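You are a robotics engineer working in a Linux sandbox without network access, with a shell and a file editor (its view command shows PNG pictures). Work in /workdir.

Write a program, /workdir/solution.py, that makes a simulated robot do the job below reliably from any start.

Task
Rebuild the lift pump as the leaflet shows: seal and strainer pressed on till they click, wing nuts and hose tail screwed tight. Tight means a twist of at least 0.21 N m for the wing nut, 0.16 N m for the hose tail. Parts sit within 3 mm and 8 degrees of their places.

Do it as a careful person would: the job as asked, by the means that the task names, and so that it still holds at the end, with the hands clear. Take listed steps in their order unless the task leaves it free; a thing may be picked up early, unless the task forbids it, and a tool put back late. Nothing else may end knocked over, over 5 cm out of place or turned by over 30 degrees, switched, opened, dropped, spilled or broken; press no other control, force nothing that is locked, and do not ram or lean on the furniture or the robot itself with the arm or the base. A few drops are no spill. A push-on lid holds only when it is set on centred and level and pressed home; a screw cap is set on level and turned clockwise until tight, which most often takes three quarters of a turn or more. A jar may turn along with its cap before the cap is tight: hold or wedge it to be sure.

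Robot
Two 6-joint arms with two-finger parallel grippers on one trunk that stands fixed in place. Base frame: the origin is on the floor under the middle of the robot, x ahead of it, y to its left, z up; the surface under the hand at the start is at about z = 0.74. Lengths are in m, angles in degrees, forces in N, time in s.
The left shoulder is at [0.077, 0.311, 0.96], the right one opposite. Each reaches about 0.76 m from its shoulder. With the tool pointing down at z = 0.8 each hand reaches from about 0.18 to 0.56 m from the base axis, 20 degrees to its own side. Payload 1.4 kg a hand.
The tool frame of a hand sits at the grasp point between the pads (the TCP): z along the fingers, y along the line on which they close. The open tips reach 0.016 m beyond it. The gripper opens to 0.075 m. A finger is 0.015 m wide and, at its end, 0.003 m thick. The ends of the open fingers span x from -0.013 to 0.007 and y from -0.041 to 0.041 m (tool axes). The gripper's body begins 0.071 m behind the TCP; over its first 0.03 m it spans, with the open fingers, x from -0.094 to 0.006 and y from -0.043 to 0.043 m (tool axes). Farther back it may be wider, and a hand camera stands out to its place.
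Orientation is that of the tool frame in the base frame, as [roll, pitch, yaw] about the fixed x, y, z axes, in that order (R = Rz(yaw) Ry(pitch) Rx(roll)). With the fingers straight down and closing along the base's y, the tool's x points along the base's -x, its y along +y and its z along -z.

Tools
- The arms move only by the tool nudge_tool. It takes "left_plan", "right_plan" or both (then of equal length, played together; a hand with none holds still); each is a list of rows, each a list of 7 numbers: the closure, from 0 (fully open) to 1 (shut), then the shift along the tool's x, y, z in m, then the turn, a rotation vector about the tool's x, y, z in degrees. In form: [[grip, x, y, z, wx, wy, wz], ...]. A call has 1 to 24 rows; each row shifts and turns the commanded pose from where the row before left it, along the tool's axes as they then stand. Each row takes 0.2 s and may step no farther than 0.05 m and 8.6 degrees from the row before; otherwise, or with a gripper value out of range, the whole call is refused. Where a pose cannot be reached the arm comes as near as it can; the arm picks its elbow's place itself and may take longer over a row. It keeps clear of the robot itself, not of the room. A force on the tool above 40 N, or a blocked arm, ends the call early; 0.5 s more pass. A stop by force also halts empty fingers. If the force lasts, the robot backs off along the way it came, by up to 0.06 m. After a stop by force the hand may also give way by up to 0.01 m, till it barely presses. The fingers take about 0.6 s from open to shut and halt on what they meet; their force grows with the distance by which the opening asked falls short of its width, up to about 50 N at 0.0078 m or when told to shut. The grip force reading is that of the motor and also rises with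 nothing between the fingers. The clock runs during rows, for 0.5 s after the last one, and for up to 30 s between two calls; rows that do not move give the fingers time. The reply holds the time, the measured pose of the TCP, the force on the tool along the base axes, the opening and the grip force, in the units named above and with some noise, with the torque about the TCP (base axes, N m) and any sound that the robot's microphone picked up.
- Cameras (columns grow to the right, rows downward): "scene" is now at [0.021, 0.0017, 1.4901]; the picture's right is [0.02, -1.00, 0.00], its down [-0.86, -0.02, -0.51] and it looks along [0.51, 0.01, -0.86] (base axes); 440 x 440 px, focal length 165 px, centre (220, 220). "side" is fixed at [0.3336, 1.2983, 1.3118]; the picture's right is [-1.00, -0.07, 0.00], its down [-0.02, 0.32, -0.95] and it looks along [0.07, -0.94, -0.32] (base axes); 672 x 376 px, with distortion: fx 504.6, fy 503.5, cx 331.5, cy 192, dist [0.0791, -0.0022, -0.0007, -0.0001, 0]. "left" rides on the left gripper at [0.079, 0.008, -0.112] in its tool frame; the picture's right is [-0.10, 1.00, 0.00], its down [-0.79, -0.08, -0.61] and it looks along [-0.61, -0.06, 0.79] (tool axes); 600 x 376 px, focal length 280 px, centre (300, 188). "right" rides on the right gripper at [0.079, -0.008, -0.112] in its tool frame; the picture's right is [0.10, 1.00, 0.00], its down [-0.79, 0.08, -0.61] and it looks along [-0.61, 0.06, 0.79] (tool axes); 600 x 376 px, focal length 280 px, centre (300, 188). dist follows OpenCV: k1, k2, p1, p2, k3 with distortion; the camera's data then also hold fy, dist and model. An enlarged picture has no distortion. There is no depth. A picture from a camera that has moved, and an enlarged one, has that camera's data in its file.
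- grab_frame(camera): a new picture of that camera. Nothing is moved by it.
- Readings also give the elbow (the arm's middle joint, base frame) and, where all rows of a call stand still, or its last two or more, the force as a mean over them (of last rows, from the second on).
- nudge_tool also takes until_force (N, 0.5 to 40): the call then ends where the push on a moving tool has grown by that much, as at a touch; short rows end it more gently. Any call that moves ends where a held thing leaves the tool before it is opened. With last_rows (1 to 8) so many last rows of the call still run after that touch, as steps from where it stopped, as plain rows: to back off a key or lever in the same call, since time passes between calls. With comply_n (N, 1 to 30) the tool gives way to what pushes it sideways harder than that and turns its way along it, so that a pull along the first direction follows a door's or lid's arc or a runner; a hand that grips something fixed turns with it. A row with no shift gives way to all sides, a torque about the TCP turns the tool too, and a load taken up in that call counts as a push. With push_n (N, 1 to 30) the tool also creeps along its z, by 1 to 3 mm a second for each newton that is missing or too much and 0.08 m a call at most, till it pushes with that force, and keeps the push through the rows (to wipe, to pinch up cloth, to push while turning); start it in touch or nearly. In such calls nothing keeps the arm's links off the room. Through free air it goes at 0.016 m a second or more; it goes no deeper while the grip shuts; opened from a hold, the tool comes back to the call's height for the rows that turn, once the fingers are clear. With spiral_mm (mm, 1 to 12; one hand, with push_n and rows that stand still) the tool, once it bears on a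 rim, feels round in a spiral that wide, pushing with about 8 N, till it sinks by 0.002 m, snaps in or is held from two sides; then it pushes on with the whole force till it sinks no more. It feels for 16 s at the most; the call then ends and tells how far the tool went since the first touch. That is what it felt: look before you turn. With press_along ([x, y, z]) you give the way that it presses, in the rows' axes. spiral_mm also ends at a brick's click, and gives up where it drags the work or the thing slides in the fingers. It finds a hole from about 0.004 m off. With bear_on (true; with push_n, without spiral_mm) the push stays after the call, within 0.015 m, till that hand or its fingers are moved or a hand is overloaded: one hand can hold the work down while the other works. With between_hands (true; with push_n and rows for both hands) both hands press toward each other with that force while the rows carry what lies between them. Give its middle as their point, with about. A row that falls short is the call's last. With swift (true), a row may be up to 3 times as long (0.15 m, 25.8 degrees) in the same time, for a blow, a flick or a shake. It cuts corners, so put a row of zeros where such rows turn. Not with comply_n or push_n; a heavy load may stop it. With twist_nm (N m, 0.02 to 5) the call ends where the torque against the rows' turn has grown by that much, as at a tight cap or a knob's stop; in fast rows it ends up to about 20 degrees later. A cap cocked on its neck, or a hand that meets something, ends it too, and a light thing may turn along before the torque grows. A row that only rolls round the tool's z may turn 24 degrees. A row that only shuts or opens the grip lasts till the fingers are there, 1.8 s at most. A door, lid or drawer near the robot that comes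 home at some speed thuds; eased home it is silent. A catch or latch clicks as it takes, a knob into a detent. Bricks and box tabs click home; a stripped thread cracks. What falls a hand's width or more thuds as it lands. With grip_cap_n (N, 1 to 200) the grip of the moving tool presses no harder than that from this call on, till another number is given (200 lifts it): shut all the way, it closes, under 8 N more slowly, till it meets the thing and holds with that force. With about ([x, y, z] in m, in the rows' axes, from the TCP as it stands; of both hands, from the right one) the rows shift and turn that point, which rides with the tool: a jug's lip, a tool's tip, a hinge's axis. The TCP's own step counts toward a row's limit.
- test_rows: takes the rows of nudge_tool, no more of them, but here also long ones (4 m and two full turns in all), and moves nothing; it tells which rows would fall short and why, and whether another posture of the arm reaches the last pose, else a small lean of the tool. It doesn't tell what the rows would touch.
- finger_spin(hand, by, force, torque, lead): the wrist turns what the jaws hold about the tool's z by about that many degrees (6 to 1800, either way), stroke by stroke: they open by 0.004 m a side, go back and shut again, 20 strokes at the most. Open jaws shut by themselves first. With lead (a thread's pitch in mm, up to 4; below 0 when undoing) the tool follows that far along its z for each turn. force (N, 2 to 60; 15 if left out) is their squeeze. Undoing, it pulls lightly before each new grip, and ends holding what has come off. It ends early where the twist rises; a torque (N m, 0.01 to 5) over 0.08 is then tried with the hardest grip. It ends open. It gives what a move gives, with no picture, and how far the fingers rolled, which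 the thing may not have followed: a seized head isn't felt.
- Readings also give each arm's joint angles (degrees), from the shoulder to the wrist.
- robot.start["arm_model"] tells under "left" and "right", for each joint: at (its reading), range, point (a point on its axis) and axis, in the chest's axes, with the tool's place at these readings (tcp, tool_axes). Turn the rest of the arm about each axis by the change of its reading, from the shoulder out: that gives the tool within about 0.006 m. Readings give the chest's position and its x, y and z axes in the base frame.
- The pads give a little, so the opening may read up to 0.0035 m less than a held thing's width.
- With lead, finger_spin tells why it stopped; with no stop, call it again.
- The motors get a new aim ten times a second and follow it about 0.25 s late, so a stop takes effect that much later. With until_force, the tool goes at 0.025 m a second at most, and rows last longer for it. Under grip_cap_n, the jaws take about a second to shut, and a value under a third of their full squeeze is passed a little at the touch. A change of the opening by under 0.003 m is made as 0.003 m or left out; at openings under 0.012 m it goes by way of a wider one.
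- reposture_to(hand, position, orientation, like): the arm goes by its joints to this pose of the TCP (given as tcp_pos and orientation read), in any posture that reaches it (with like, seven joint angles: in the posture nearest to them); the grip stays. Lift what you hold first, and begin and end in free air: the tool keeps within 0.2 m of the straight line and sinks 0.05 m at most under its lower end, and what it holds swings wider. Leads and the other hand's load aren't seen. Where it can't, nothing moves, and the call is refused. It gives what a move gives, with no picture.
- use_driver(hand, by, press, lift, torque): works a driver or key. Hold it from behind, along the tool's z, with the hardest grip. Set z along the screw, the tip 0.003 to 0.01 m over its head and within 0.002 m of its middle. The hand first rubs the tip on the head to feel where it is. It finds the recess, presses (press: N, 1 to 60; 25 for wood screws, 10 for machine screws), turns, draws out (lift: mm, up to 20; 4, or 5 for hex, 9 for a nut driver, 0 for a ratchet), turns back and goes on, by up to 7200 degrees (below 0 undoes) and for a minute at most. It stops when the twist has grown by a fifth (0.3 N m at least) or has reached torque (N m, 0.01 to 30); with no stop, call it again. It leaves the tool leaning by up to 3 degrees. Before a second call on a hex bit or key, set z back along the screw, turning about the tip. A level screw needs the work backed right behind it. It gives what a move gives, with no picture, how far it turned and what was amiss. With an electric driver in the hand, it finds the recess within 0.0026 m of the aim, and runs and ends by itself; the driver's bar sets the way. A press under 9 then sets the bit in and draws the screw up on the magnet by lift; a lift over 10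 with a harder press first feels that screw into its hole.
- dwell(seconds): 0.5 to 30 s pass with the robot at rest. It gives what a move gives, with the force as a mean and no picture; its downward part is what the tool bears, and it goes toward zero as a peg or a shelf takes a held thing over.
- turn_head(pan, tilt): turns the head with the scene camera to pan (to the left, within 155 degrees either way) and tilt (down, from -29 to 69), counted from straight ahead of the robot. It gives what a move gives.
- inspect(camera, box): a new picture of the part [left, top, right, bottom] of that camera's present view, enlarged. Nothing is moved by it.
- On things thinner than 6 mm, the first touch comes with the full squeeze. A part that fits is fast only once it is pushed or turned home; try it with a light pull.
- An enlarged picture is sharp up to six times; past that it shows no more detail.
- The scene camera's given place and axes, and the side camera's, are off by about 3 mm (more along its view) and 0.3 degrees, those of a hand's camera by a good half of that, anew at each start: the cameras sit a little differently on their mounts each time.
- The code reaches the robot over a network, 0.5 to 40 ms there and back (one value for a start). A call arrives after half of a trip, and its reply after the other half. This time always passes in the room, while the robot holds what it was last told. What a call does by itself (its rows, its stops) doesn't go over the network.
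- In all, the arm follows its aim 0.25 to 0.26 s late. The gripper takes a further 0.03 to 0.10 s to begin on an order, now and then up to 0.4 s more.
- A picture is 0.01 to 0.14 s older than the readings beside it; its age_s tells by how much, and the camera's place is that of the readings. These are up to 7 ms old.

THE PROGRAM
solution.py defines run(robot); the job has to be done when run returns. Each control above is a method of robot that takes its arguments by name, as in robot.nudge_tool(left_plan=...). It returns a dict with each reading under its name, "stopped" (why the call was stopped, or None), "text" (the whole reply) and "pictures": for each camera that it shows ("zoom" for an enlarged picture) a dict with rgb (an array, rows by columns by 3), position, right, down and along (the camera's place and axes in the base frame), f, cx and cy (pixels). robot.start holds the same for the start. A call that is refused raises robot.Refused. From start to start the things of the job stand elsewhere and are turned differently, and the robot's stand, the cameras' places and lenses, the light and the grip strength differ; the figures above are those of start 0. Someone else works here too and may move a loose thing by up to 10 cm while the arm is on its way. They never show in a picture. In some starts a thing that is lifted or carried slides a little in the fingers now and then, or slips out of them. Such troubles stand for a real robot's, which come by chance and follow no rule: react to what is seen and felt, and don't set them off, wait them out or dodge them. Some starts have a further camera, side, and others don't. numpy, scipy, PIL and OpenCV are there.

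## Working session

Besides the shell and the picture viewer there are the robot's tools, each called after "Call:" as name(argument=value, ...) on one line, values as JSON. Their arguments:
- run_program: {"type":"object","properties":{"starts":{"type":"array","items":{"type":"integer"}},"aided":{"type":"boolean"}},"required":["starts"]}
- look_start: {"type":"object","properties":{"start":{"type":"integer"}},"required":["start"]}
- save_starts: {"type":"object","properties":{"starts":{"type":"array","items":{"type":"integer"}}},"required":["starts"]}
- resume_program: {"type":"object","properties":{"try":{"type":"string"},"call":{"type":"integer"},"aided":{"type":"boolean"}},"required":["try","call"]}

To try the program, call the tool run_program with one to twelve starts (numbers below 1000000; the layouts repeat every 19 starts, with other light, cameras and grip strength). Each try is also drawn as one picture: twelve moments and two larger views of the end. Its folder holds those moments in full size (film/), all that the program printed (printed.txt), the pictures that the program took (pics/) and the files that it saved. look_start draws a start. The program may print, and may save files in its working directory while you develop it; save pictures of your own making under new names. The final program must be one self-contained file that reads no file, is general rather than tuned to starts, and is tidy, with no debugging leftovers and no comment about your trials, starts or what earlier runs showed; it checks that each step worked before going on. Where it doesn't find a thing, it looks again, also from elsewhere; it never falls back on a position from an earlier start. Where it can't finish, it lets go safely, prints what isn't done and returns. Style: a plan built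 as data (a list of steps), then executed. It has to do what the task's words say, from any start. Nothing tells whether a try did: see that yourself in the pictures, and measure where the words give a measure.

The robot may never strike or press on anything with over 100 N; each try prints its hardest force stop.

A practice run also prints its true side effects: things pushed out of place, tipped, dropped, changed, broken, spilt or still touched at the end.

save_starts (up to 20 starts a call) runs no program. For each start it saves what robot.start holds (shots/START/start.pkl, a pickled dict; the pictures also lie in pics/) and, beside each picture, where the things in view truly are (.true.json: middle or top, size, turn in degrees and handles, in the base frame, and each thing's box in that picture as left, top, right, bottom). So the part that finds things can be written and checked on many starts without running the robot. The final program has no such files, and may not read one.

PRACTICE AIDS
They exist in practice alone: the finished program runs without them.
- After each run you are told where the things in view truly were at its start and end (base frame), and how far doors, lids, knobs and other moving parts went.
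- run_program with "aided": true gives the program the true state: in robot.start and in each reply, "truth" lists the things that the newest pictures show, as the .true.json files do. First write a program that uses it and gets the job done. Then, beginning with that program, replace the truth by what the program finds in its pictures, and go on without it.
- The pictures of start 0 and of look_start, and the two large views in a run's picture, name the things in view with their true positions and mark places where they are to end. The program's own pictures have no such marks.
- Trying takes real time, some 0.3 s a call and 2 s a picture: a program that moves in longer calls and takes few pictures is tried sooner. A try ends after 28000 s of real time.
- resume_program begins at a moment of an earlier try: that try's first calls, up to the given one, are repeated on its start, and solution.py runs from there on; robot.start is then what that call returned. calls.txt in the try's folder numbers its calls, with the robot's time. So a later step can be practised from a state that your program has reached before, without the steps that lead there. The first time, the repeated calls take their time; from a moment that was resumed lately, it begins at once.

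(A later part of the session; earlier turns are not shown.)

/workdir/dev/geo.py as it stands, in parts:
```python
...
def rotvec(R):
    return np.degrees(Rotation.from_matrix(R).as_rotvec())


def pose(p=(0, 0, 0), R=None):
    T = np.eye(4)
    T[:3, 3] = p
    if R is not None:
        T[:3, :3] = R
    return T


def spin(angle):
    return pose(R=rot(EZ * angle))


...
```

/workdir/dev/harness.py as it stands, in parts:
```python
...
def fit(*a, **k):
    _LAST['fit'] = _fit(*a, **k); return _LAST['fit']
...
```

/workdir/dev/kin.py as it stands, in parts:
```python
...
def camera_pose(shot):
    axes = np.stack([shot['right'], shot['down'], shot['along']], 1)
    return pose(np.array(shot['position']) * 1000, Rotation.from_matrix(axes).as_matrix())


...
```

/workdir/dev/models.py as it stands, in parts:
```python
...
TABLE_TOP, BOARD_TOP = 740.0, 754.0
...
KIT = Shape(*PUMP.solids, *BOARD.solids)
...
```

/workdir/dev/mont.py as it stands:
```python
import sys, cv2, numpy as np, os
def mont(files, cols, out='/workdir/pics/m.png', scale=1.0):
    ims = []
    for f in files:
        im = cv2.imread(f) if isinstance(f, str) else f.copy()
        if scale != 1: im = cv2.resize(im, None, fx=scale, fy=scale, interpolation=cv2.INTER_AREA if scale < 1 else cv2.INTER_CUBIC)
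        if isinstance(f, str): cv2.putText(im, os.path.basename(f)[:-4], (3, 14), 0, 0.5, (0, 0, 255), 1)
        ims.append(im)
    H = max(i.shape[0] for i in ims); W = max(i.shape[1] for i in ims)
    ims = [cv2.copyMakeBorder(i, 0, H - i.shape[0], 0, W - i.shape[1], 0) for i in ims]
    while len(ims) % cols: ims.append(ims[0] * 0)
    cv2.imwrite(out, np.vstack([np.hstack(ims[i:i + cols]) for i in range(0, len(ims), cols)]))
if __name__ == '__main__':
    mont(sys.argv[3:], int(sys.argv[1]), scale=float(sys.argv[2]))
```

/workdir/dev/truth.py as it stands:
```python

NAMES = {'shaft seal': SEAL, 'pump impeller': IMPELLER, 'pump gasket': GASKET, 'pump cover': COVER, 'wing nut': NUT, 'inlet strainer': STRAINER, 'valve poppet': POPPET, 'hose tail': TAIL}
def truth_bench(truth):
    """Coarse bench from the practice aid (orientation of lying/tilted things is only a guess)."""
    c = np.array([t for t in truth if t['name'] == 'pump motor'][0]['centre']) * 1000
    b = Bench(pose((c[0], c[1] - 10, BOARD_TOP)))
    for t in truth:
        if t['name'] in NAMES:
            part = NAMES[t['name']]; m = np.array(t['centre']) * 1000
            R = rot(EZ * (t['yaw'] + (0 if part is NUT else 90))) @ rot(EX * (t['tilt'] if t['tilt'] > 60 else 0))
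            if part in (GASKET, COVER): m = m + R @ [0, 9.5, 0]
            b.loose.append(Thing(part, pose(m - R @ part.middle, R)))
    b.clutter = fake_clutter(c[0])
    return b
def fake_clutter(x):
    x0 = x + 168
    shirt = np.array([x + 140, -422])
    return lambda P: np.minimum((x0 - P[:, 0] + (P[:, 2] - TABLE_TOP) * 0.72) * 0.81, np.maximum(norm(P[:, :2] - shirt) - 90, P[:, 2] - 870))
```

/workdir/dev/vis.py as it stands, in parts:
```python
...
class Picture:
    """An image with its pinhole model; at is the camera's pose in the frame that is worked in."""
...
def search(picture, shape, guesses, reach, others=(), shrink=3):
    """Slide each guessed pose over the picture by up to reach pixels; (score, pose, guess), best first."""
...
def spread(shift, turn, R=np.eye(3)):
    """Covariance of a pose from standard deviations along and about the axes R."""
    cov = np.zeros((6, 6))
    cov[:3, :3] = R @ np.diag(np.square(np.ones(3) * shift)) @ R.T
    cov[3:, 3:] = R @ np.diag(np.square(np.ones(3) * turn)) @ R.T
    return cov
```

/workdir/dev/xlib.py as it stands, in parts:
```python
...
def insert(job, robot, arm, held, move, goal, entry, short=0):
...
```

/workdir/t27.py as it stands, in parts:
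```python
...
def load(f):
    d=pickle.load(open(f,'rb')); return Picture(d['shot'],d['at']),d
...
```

```bash
cd /workdir
cat > dev/sc.py <<'EOF'
import sys; sys.path.insert(0,'/workdir/dev')
from off import *
def scene_data(i):
    d = '021' if i == 8 or i >= 10 else '020'
    return pickle.load(open(f'/workdir/runs/{d}_start{i}/scene.pkl', 'rb'))
EOF
cat > t30.py <<'EOF'
import sys; sys.path.insert(0,'/workdir/dev')
from sc import *
for i in range(19):
    D = scene_data(i); w = D['wide']
    k = 440/73
    b = np.array([t[0] for t in D['tiles']]); lo = b[:, :2].min(0); hi = b[:, 2:].max(0)
    im = np.zeros((int((hi[1]-lo[1])*k)+2, int((hi[0]-lo[0])*k)+2, 3), np.uint8)
    gains = []
    for bx, s in D['tiles']:
        u, v = np.round((np.array(bx[:2]) - lo) * k).astype(int)
        g = w['rgb'][bx[1]:bx[3], bx[0]:bx[2]].mean((0,1)) / s['rgb'].mean((0,1)); gains.append(g.mean())
        im[v:v+440, u:u+440] = np.clip(s['rgb'] * g, 0, 255)
    if i == 0: print({k: v for k, v in s.items() if k != 'rgb'}, {k: v for k, v in w.items() if k != 'rgb'}, bx)
    print(i, w['f'], np.array(gains).round(2), im.shape)
    cv2.imwrite(f'pics/sc{i}.png', im[:, :, ::-1])
EOF
python3 t30.py
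```

```text
{'position': array([0.02, 0.  , 1.49]), 'right': array([ 0.02, -1.  ,  0.  ]), 'down': array([-0.86, -0.02, -0.51]), 'along': array([ 0.51,  0.01, -0.86]), 'f': 996.7, 'cx': -608.8, 'cy': -168.8, 'age_s': 0.032} {'position': array([0.02, 0.  , 1.49]), 'right': array([ 0.03, -1.  ,  0.  ]), 'down': array([-0.86, -0.02, -0.51]), 'along': array([ 0.51,  0.01, -0.86]), 'f': 165.4, 'cx': 220.0, 'cy': 220.0, 'age_s': 0.025} [321, 248, 394, 321]
0 165.4 [1.11 1.05 1.1  1.05 1.09 1.09 1.09 1.08] (863, 1707, 3)
1 178.0 [1.11 1.04 1.11 1.12 1.1  1.1  1.11 1.07] (863, 1707, 3)
2 201.1 [1.14 1.08 1.15 1.17 1.13 1.16 1.14 1.16] (863, 1707, 3)
3 197.5 [1.22 1.16 0.84 1.12 1.1  0.77 1.12 1.11 0.91 1.14 1.1  1.01] (1285, 1707, 3)
4 195.9 [1.22 1.11 0.79 1.02 1.02 0.82 1.05 1.03 0.99 1.06 1.03 1.03] (1285, 1707, 3)
5 183.6 [1.19 1.1  1.2  1.23 1.21 1.25 1.27 1.26] (863, 1707, 3)
6 190.3 [1.21 1.1  1.22 1.23 1.21 1.23 1.26 1.23] (863, 1707, 3)
7 214.8 [1.05 1.03 0.82 1.01 1.02 0.98 1.28 0.99 0.99 1.29 0.98 0.97] (1285, 1707, 3)
8 220.7 [1.15 1.09 0.79 0.99 1.01 0.96 1.26 1.01 1.02 1.   1.   1.02 0.96 1.01 1.02] (1285, 2117, 3)
9 180.4 [1.16 1.09 1.16 1.15 1.15 1.16 1.18 1.16] (863, 1707, 3)
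10 183.9 [1.24 1.12 1.23 1.25 1.21 1.23 1.25 1.21] (863, 1707, 3)
11 180.8 [1.21 1.05 1.18 1.24 1.38 1.23 1.24 1.21] (863, 1707, 3)
12 175.5 [1.12 1.04 1.13 1.13 1.12 1.14 1.16 1.12] (863, 1707, 3)
13 198.6 [1.18 1.1  1.17 1.22 1.41 1.22 1.24 1.23] (863, 1707, 3)
14 193.1 [1.25 1.16 1.22 1.27 1.27 1.25 1.21 1.21] (863, 1707, 3)
15 164.9 [1.14 1.08 1.14 1.14 1.13 1.15 1.15 1.13] (863, 1707, 3)
16 174.2 [1.24 1.09 1.2  1.22 1.2  1.21 1.26 1.18] (863, 1707, 3)
17 206.1 [1.19 1.1  1.19 1.23 1.18 1.22 1.21 1.22] (863, 1707, 3)
18 172.9 [1.25 1.12 1.23 1.22 1.23 1.21 1.25 1.19] (863, 1707, 3)
```

View /workdir/pics/sc0.png

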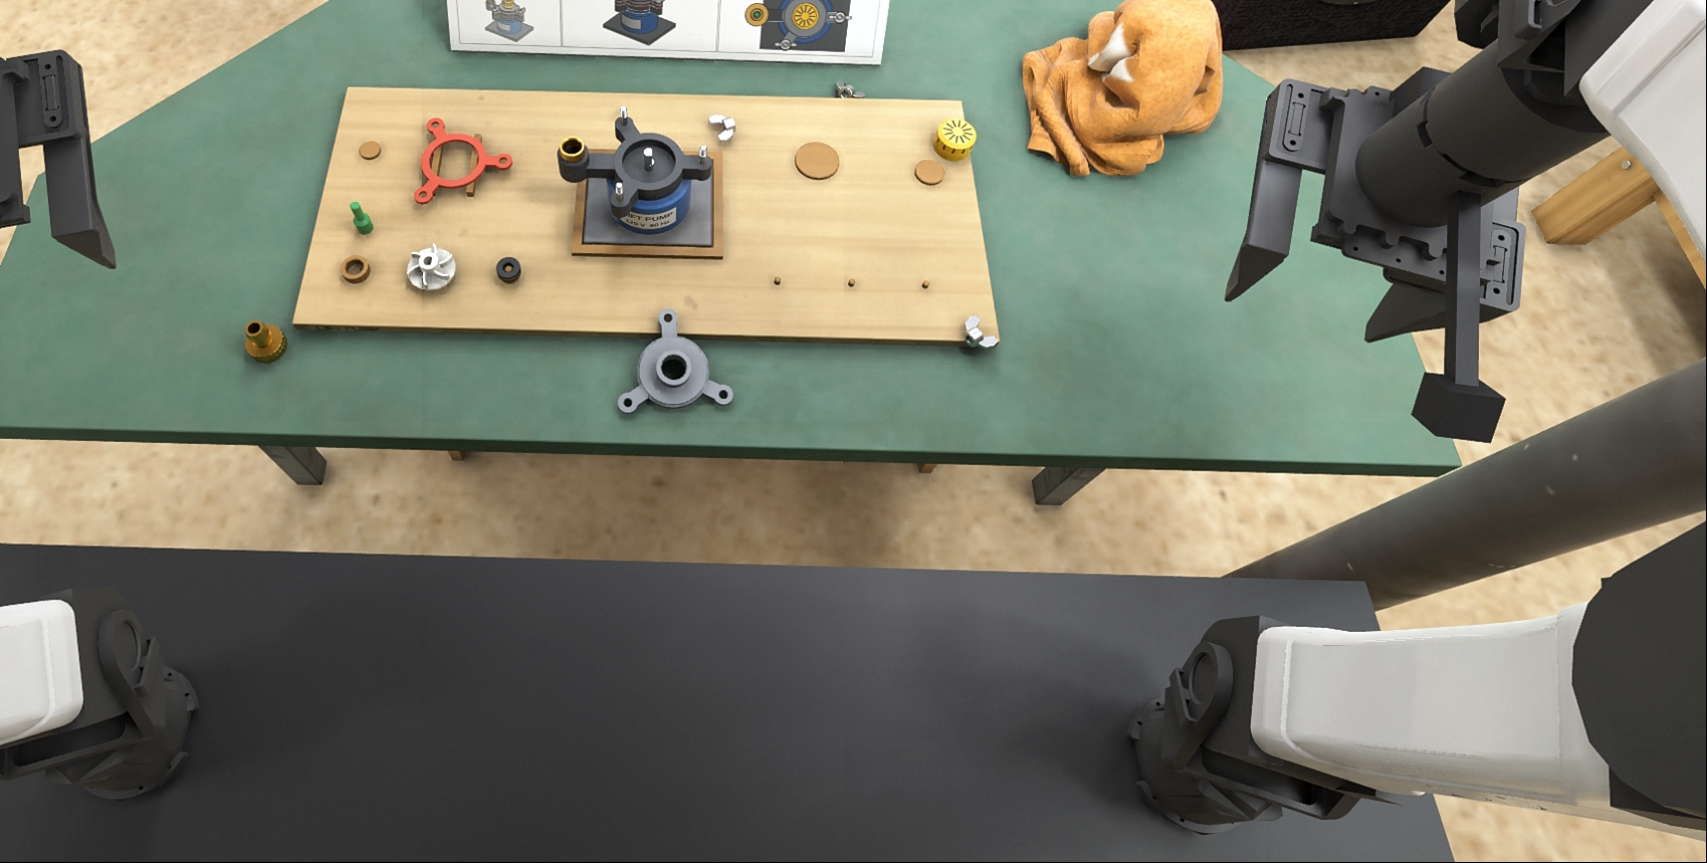

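View /workdir/pics/sc16.png

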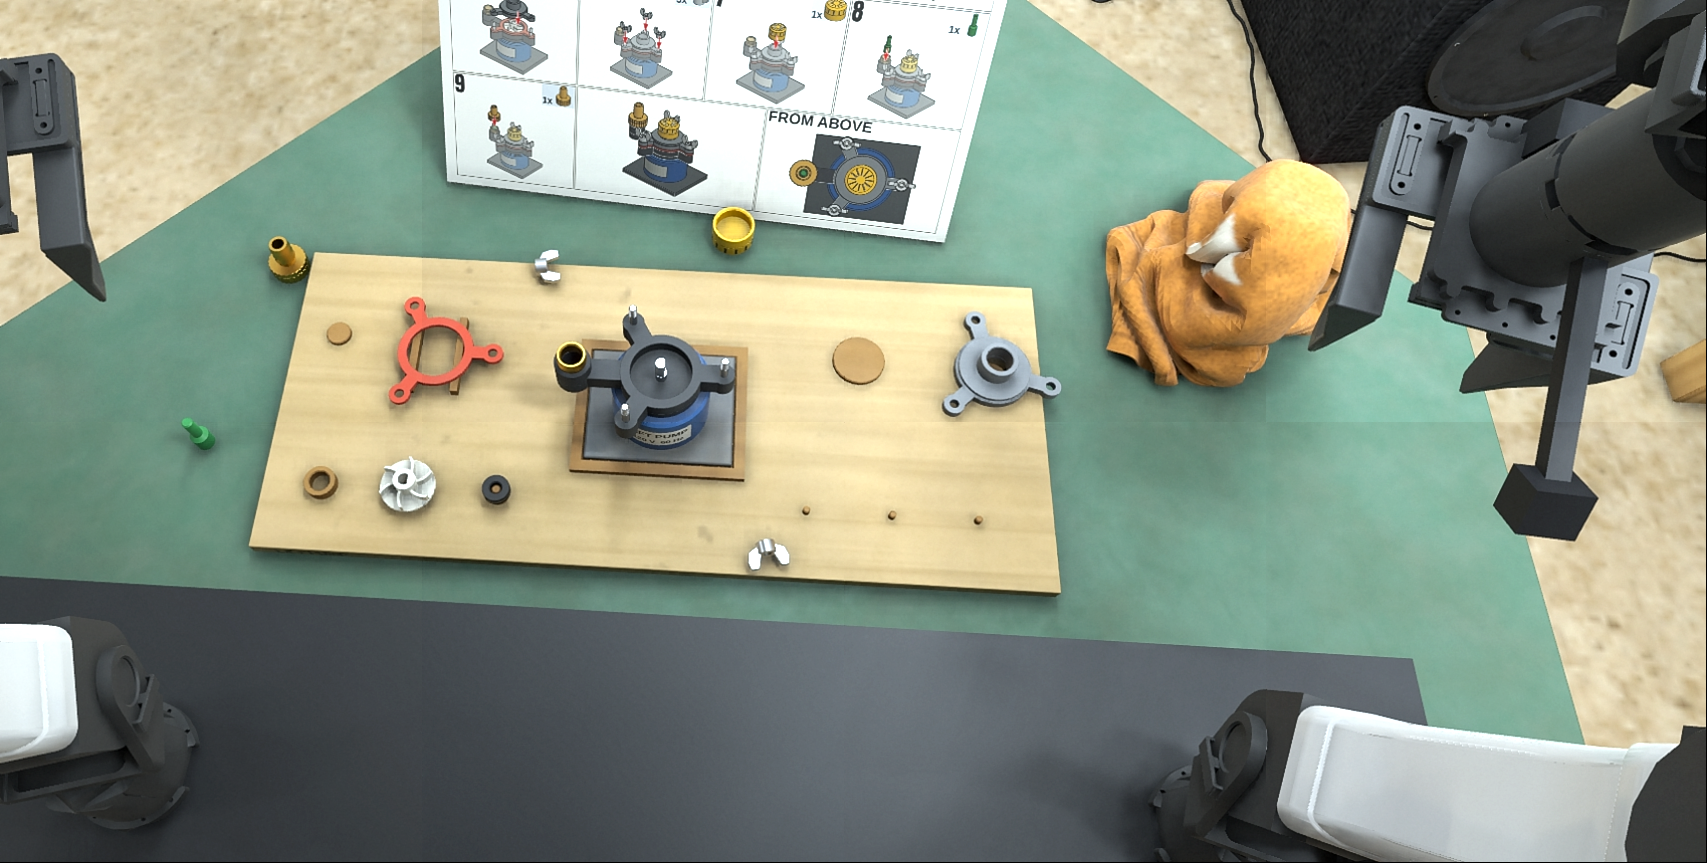

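```bash
cd /workdir; python3 - <<'EOF'
import cv2, numpy as np
ims=[]
for i in [1,2,3,4,5,7,8,9,11,12,15,17]:
    im=cv2.imread(f'pics/sc{i}.png')[:760,:1600]; im=cv2.resize(im,(640,304),interpolation=cv2.INTER_AREA); cv2.putText(im,str(i),(5,20),0,0.7,(0,0,255),2); ims.append(im)
cv2.imwrite('pics/m.png',np.vstack([np.hstack(ims[i:i+3]) for i in range(0,12,3)]))
EOF
```

```text
(no output)
```

View /workdir/pics/m.png

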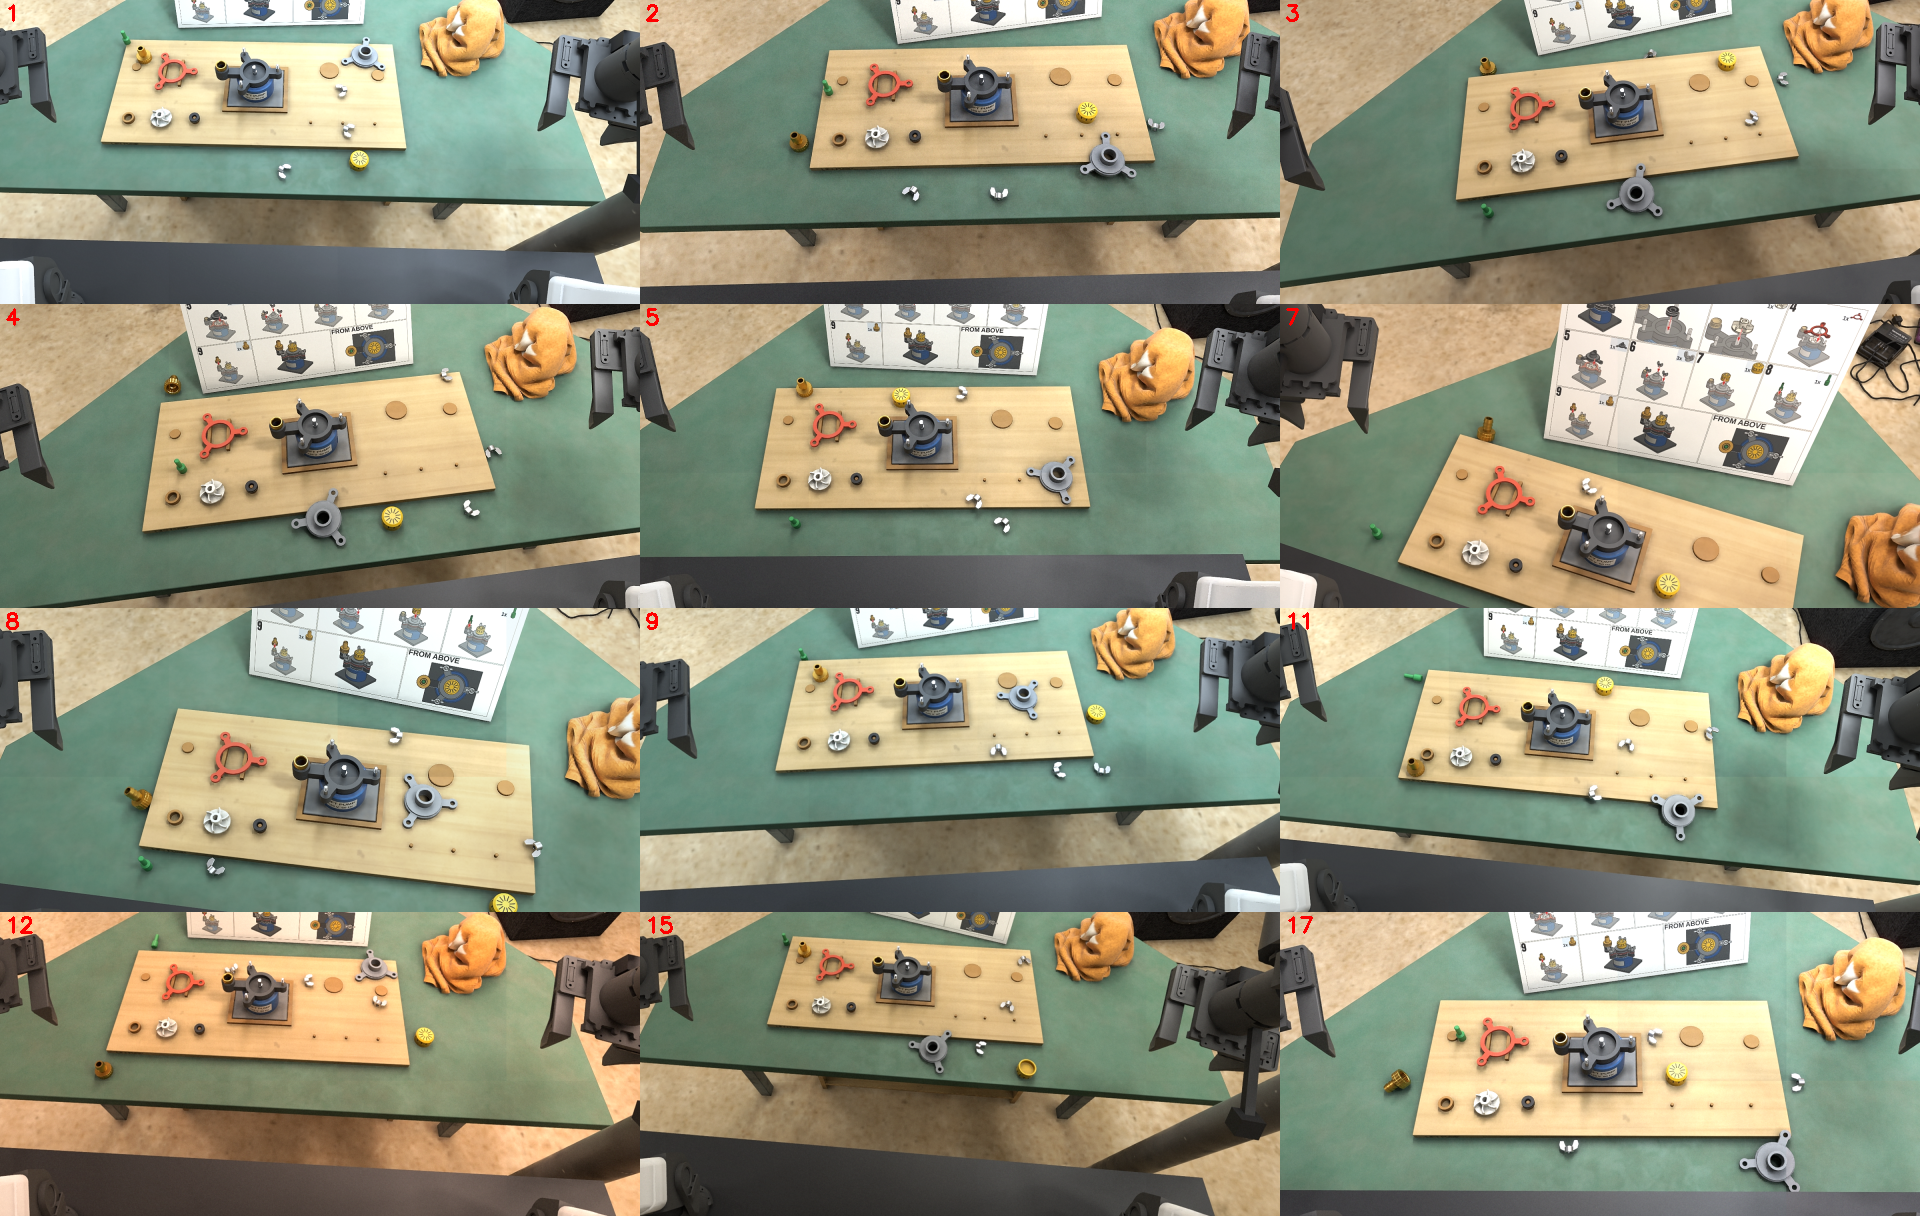

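```bash
cd /workdir; cat >> dev/sc.py <<'EOF'
exec(open('/workdir/dev/truth.py').read())
def mosaic(i):
    D = scene_data(i); w = D['wide']
    rgb = cv2.resize(w['rgb'], None, fx=5, fy=5, interpolation=cv2.INTER_CUBIC)
    for bx, s in D['tiles']:
        g = w['rgb'][bx[1]:bx[3], bx[0]:bx[2]].mean((0,1)) / s['rgb'].mean((0,1))
        rgb[5*bx[1]:5*bx[3], 5*bx[0]:5*bx[2]] = np.clip(cv2.resize(s['rgb'], (365, 365), interpolation=cv2.INTER_AREA) * g, 0, 255)
    b = np.array([t[0] for t in D['tiles']]); lo = b[:, :2].min(0); hi = b[:, 2:].max(0)
    shot = dict(rgb=rgb[5*lo[1]:5*hi[1], 5*lo[0]:5*hi[0]], f=5*w['f'], cx=5*(w['cx']-lo[0]), cy=5*(w['cy']-lo[1]))
    return Picture(shot, camera_pose(w)), D['truth']
EOF
cat > t31.py <<'EOF'
import sys; sys.path.insert(0,'/workdir/dev')
from sc import *
out = {}
for i in range(19):
    t0 = time.time(); p, truth = mosaic(i)
    guesses = [pose((x, 0, BOARD_TOP)) @ spin(a) for x in (340, 440, 540) for a in (-6, 0, 6)]
    found = search(p, KIT, guesses, 130, shrink=4)
    best = None
    for s, T, g in found[:3]:
        eye = p.at[:3, 3]; b = T[:3, 3]; T = pose(eye + (b - eye) * (BOARD_TOP - eye[2]) / (b[2] - eye[2]), g[:3, :3])
        r = fit([p], KIT, T, T, spread((20, 20, 5), (0.5, 0.5, 5)), reaches=(24, 16, 10, 6, 4, 3))
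        if best is None or r.share > best.share: best = r
    tb = [t for t in truth if t['name'] == 'pump motor']
    print(i, np.array([f[0] for f in found[:4]]), '%.2f' % best.share, best.T[:3, 3], rotvec(best.T[:3, :3]), tb and tb[0]['centre'], '%.1f s' % (time.time() - t0))
    out[i] = best.T
pickle.dump(out, open('boards.pkl', 'wb'))
EOF
python3 t31.py; python3 -c "
import json;print(json.load(open('shots/0/pics/000_scene.true.json')))" | cut -c1-900
```

```text
0 [0.3  0.27 0.21 0.2 ] 0.65 [502.47  20.55 753.27] [ 0.09 -0.1  -0.14] [] 0.5 s
1 [0.3  0.28 0.21 0.2 ] 0.67 [497.31  65.92 753.7 ] [-0.16  0.19 -0.03] [0.495, 0.08, 0.797] 0.5 s
2 [0.31 0.28 0.22 0.21] 0.69 [494.66 -27.13 750.06] [0.07 0.25 0.1 ] [0.495, -0.02, 0.797] 0.5 s
3 [0.26 0.25 0.18 0.18] 0.68 [493.69 -29.27 756.46] [-0.09 -0.16 -0.04] [0.495, -0.02, 0.797] 0.6 s
4 [0.34 0.19 0.19 0.18] 0.67 [446.95  16.01 753.05] [-0.22  0.15 -0.05] [0.445, 0.03, 0.797] 0.5 s
5 [0.31 0.28 0.2  0.2 ] 0.68 [392.16  15.58 756.17] [-0.37  0.17  0.01] [0.395, 0.03, 0.797] 0.5 s
6 [0.32 0.3  0.21 0.21] 0.67 [396.97  20.65 752.57] [ 0.08  0.12 -0.18] [0.395, 0.03, 0.797] 0.5 s
7 [0.34 0.23 0.2  0.18] 0.66 [347.74  18.38 748.5 ] [-0.19  0.12 -0.27] [0.345, 0.03, 0.797] 0.6 s
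8 [0.33 0.27 0.19 0.18] 0.67 [402.03  15.06 753.35] [-0.15 -0.15 -0.18] [0.395, 0.03, 0.797] 0.6 s
9 [0.28 0.25 0.21 0.2 ] 0.67 [490.52  21.73 756.07] [ 0.15  0.25 -0.13] [0.495, 0.03, 0.797] 0.5 s
10 [0.34 0.19 0.18 0.18] 0.68 [439.89 -30.82 755.82] [0.1  0.16 0.23] [0.445, -0.02, 0.797] 0.5 s
11 [0.32 0.22 0.21 0.19] 0.67 [445.27  20.21 756.46] [-0.01  0.03  0.04] [0.445, 0.03, 0.797] 0.5 s
12 [0.28 0.27 0.21 0.2 ] 0.68 [495.94  71.75 752.67] [-0.07  0.22  0.04] [0.495, 0.08, 0.797] 0.5 s
13 [0.34 0.28 0.2  0.2 ] 0.67 [397.77  28.24 751.61] [0.24 0.03 0.19] [0.395, 0.03, 0.797] 0.6 s
14 [0.31 0.26 0.21 0.21] 0.67 [490.59 -33.4  758.09] [-0.16  0.05  0.09] [0.495, -0.02, 0.797] 0.5 s
15 [0.32 0.2  0.19 0.19] 0.65 [542.69  20.26 755.29] [-0.17  0.08  0.36] [] 0.5 s
16 [0.37 0.22 0.22 0.21] 0.68 [343.5   20.41 755.66] [-0.11  0.19  0.03] [0.345, 0.03, 0.797] 0.5 s
17 [0.29 0.28 0.2  0.2 ] 0.68 [394.61  14.07 756.71] [-0.22  0.15 -0.06] [0.395, 0.03, 0.797] 0.6 s
18 [0.3  0.27 0.21 0.19] 0.69 [393.57 -32.17 750.39] [0.08 0.28 0.05] [0.395, -0.02, 0.797] 0.5 s
{'time_s': 0.0, 'things': [{'name': 'pump impeller', 'centre': [0.42, 0.2, 0.769], 'size': [0.04, 0.04, 0.016], 'yaw': -90.0, 'tilt': 0, 'foot_top_z': [0.761, 0.777], 'box': [179, 219, 187, 226]}, {'name': 'pump gasket', 'centre': [0.53, 0.184, 0.764], 'size': [0.082, 0.09, 0.004], 'yaw': -90.0, 'tilt': 0, 'foot_top_z': [0.762, 0.766], 'box': [180, 198, 196, 212]}, {'name': 'pump cover', 'centre': [0.346, -0.003, 0.761], 'size': [0.082, 0.09, 0.024], 'yaw': 7.0, 'tilt': 13, 'foot_top_z': [0.74, 0.782], 'box': [214, 229, 233, 247]}, {'name': 'valve poppet', 'centre': [0.463, 0.265, 0.773], 'size': [0.014, 0.014, 0.038], 'yaw': -56.0, 'tilt': 0, 'foot_top_z': [0.754, 0.792]}, {'name': 'shaft seal', 'centre': [0.42, 0.135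, 0.765], 'size': [0.02, 0.02, 0.008], 'yaw': -90.0, 'tilt': 0, 'foot_top_z': [0.761, 0.769]}, {'name': 'wing nut', 'centre': [0.634, -0.166, 0.746], 'size': [0.03, 0.014, 
```

```bash
cd /workdir; ls; ls dev; wc -l dev/*.py; cat build.sh
```

```text
all_truth.txt
boards.pkl
build.sh
cal8.pkl
cal8b.pkl
dev
dq_left.pkl
dq_right.pkl
par.pkl
parts_T.pkl
pics
runs
shots
solution.py
start0
t1.py
t10.py
t11.py
t12.py
t13.py
t14.py
t15.py
t16.py
t17.py
t18.py
t19.py
t2.py
t20.py
t21.py
t22.py
t23.py
t24.py
t25.py
t26.py
t27.py
t28.py
t3.py
t30.py
t31.py
t4.py
t5.py
t6.py
t7.py
t8.py
t9.py
tcn.pkl
arm.py
base0.py
dog.py
e1.py
e2.py
e3.py
e4.py
e5.py
e6.py
find.py
geo.py
harness.py
job.py
kin.py
kin_old.py
m_parts.py
m_pump.py
models.py
mont.py
off.py
off_old.py
plan.py
sc.py
truth.py
vis.py
vis_old.py
x1.py
x10.py
x2.py
x3.py
x4.py
x5.py
x6.py
x7.py
x8.py
x9.py
xlib.py
   197 dev/arm.py
   101 dev/base0.py
     9 dev/dog.py
    14 dev/e1.py
    10 dev/e2.py
    31 dev/e3.py
    30 dev/e4.py
    54 dev/e5.py
    52 dev/e6.py
    40 dev/find.py
   228 dev/geo.py
    94 dev/harness.py
   101 dev/job.py
    77 dev/kin.py
    67 dev/kin_old.py
    42 dev/m_parts.py
    29 dev/m_pump.py
   144 dev/models.py
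    14 dev/mont.py
    65 dev/off.py
    67 dev/off_old.py
   146 dev/plan.py
    15 dev/sc.py
    18 dev/truth.py
   143 dev/vis.py
   133 dev/vis_old.py
    35 dev/x1.py
    13 dev/x10.py
    71 dev/x2.py
    41 dev/x3.py
    35 dev/x4.py
    15 dev/x5.py
    30 dev/x6.py
    32 dev/x7.py
    52 dev/x8.py
    70 dev/x9.py
    68 dev/xlib.py
  2383 total
#!/bin/bash
# usage: build.sh experiment [checkpoint.pkl]  (dev build with harness)
cd /workdir/dev; cat geo.py vis.py kin.py models.py arm.py plan.py find.py job.py truth.py dog.py harness.py > ../solution.py
if [ -n "$2" ]; then python3 -c "
import base64,zlib,pickle
b=open('/workdir/$2','rb').read(); print('BLOB = %r' % base64.b64encode(zlib.compress(b)))
import sys; print('resume at call', pickle.loads(b)['calls'], file=sys.stderr)" >> ../solution.py; else echo "BLOB = None" >> ../solution.py; fi
cat xlib.py $1.py >> ../solution.py
python3 -c "import ast;ast.parse(open('/workdir/solution.py').read())"
```

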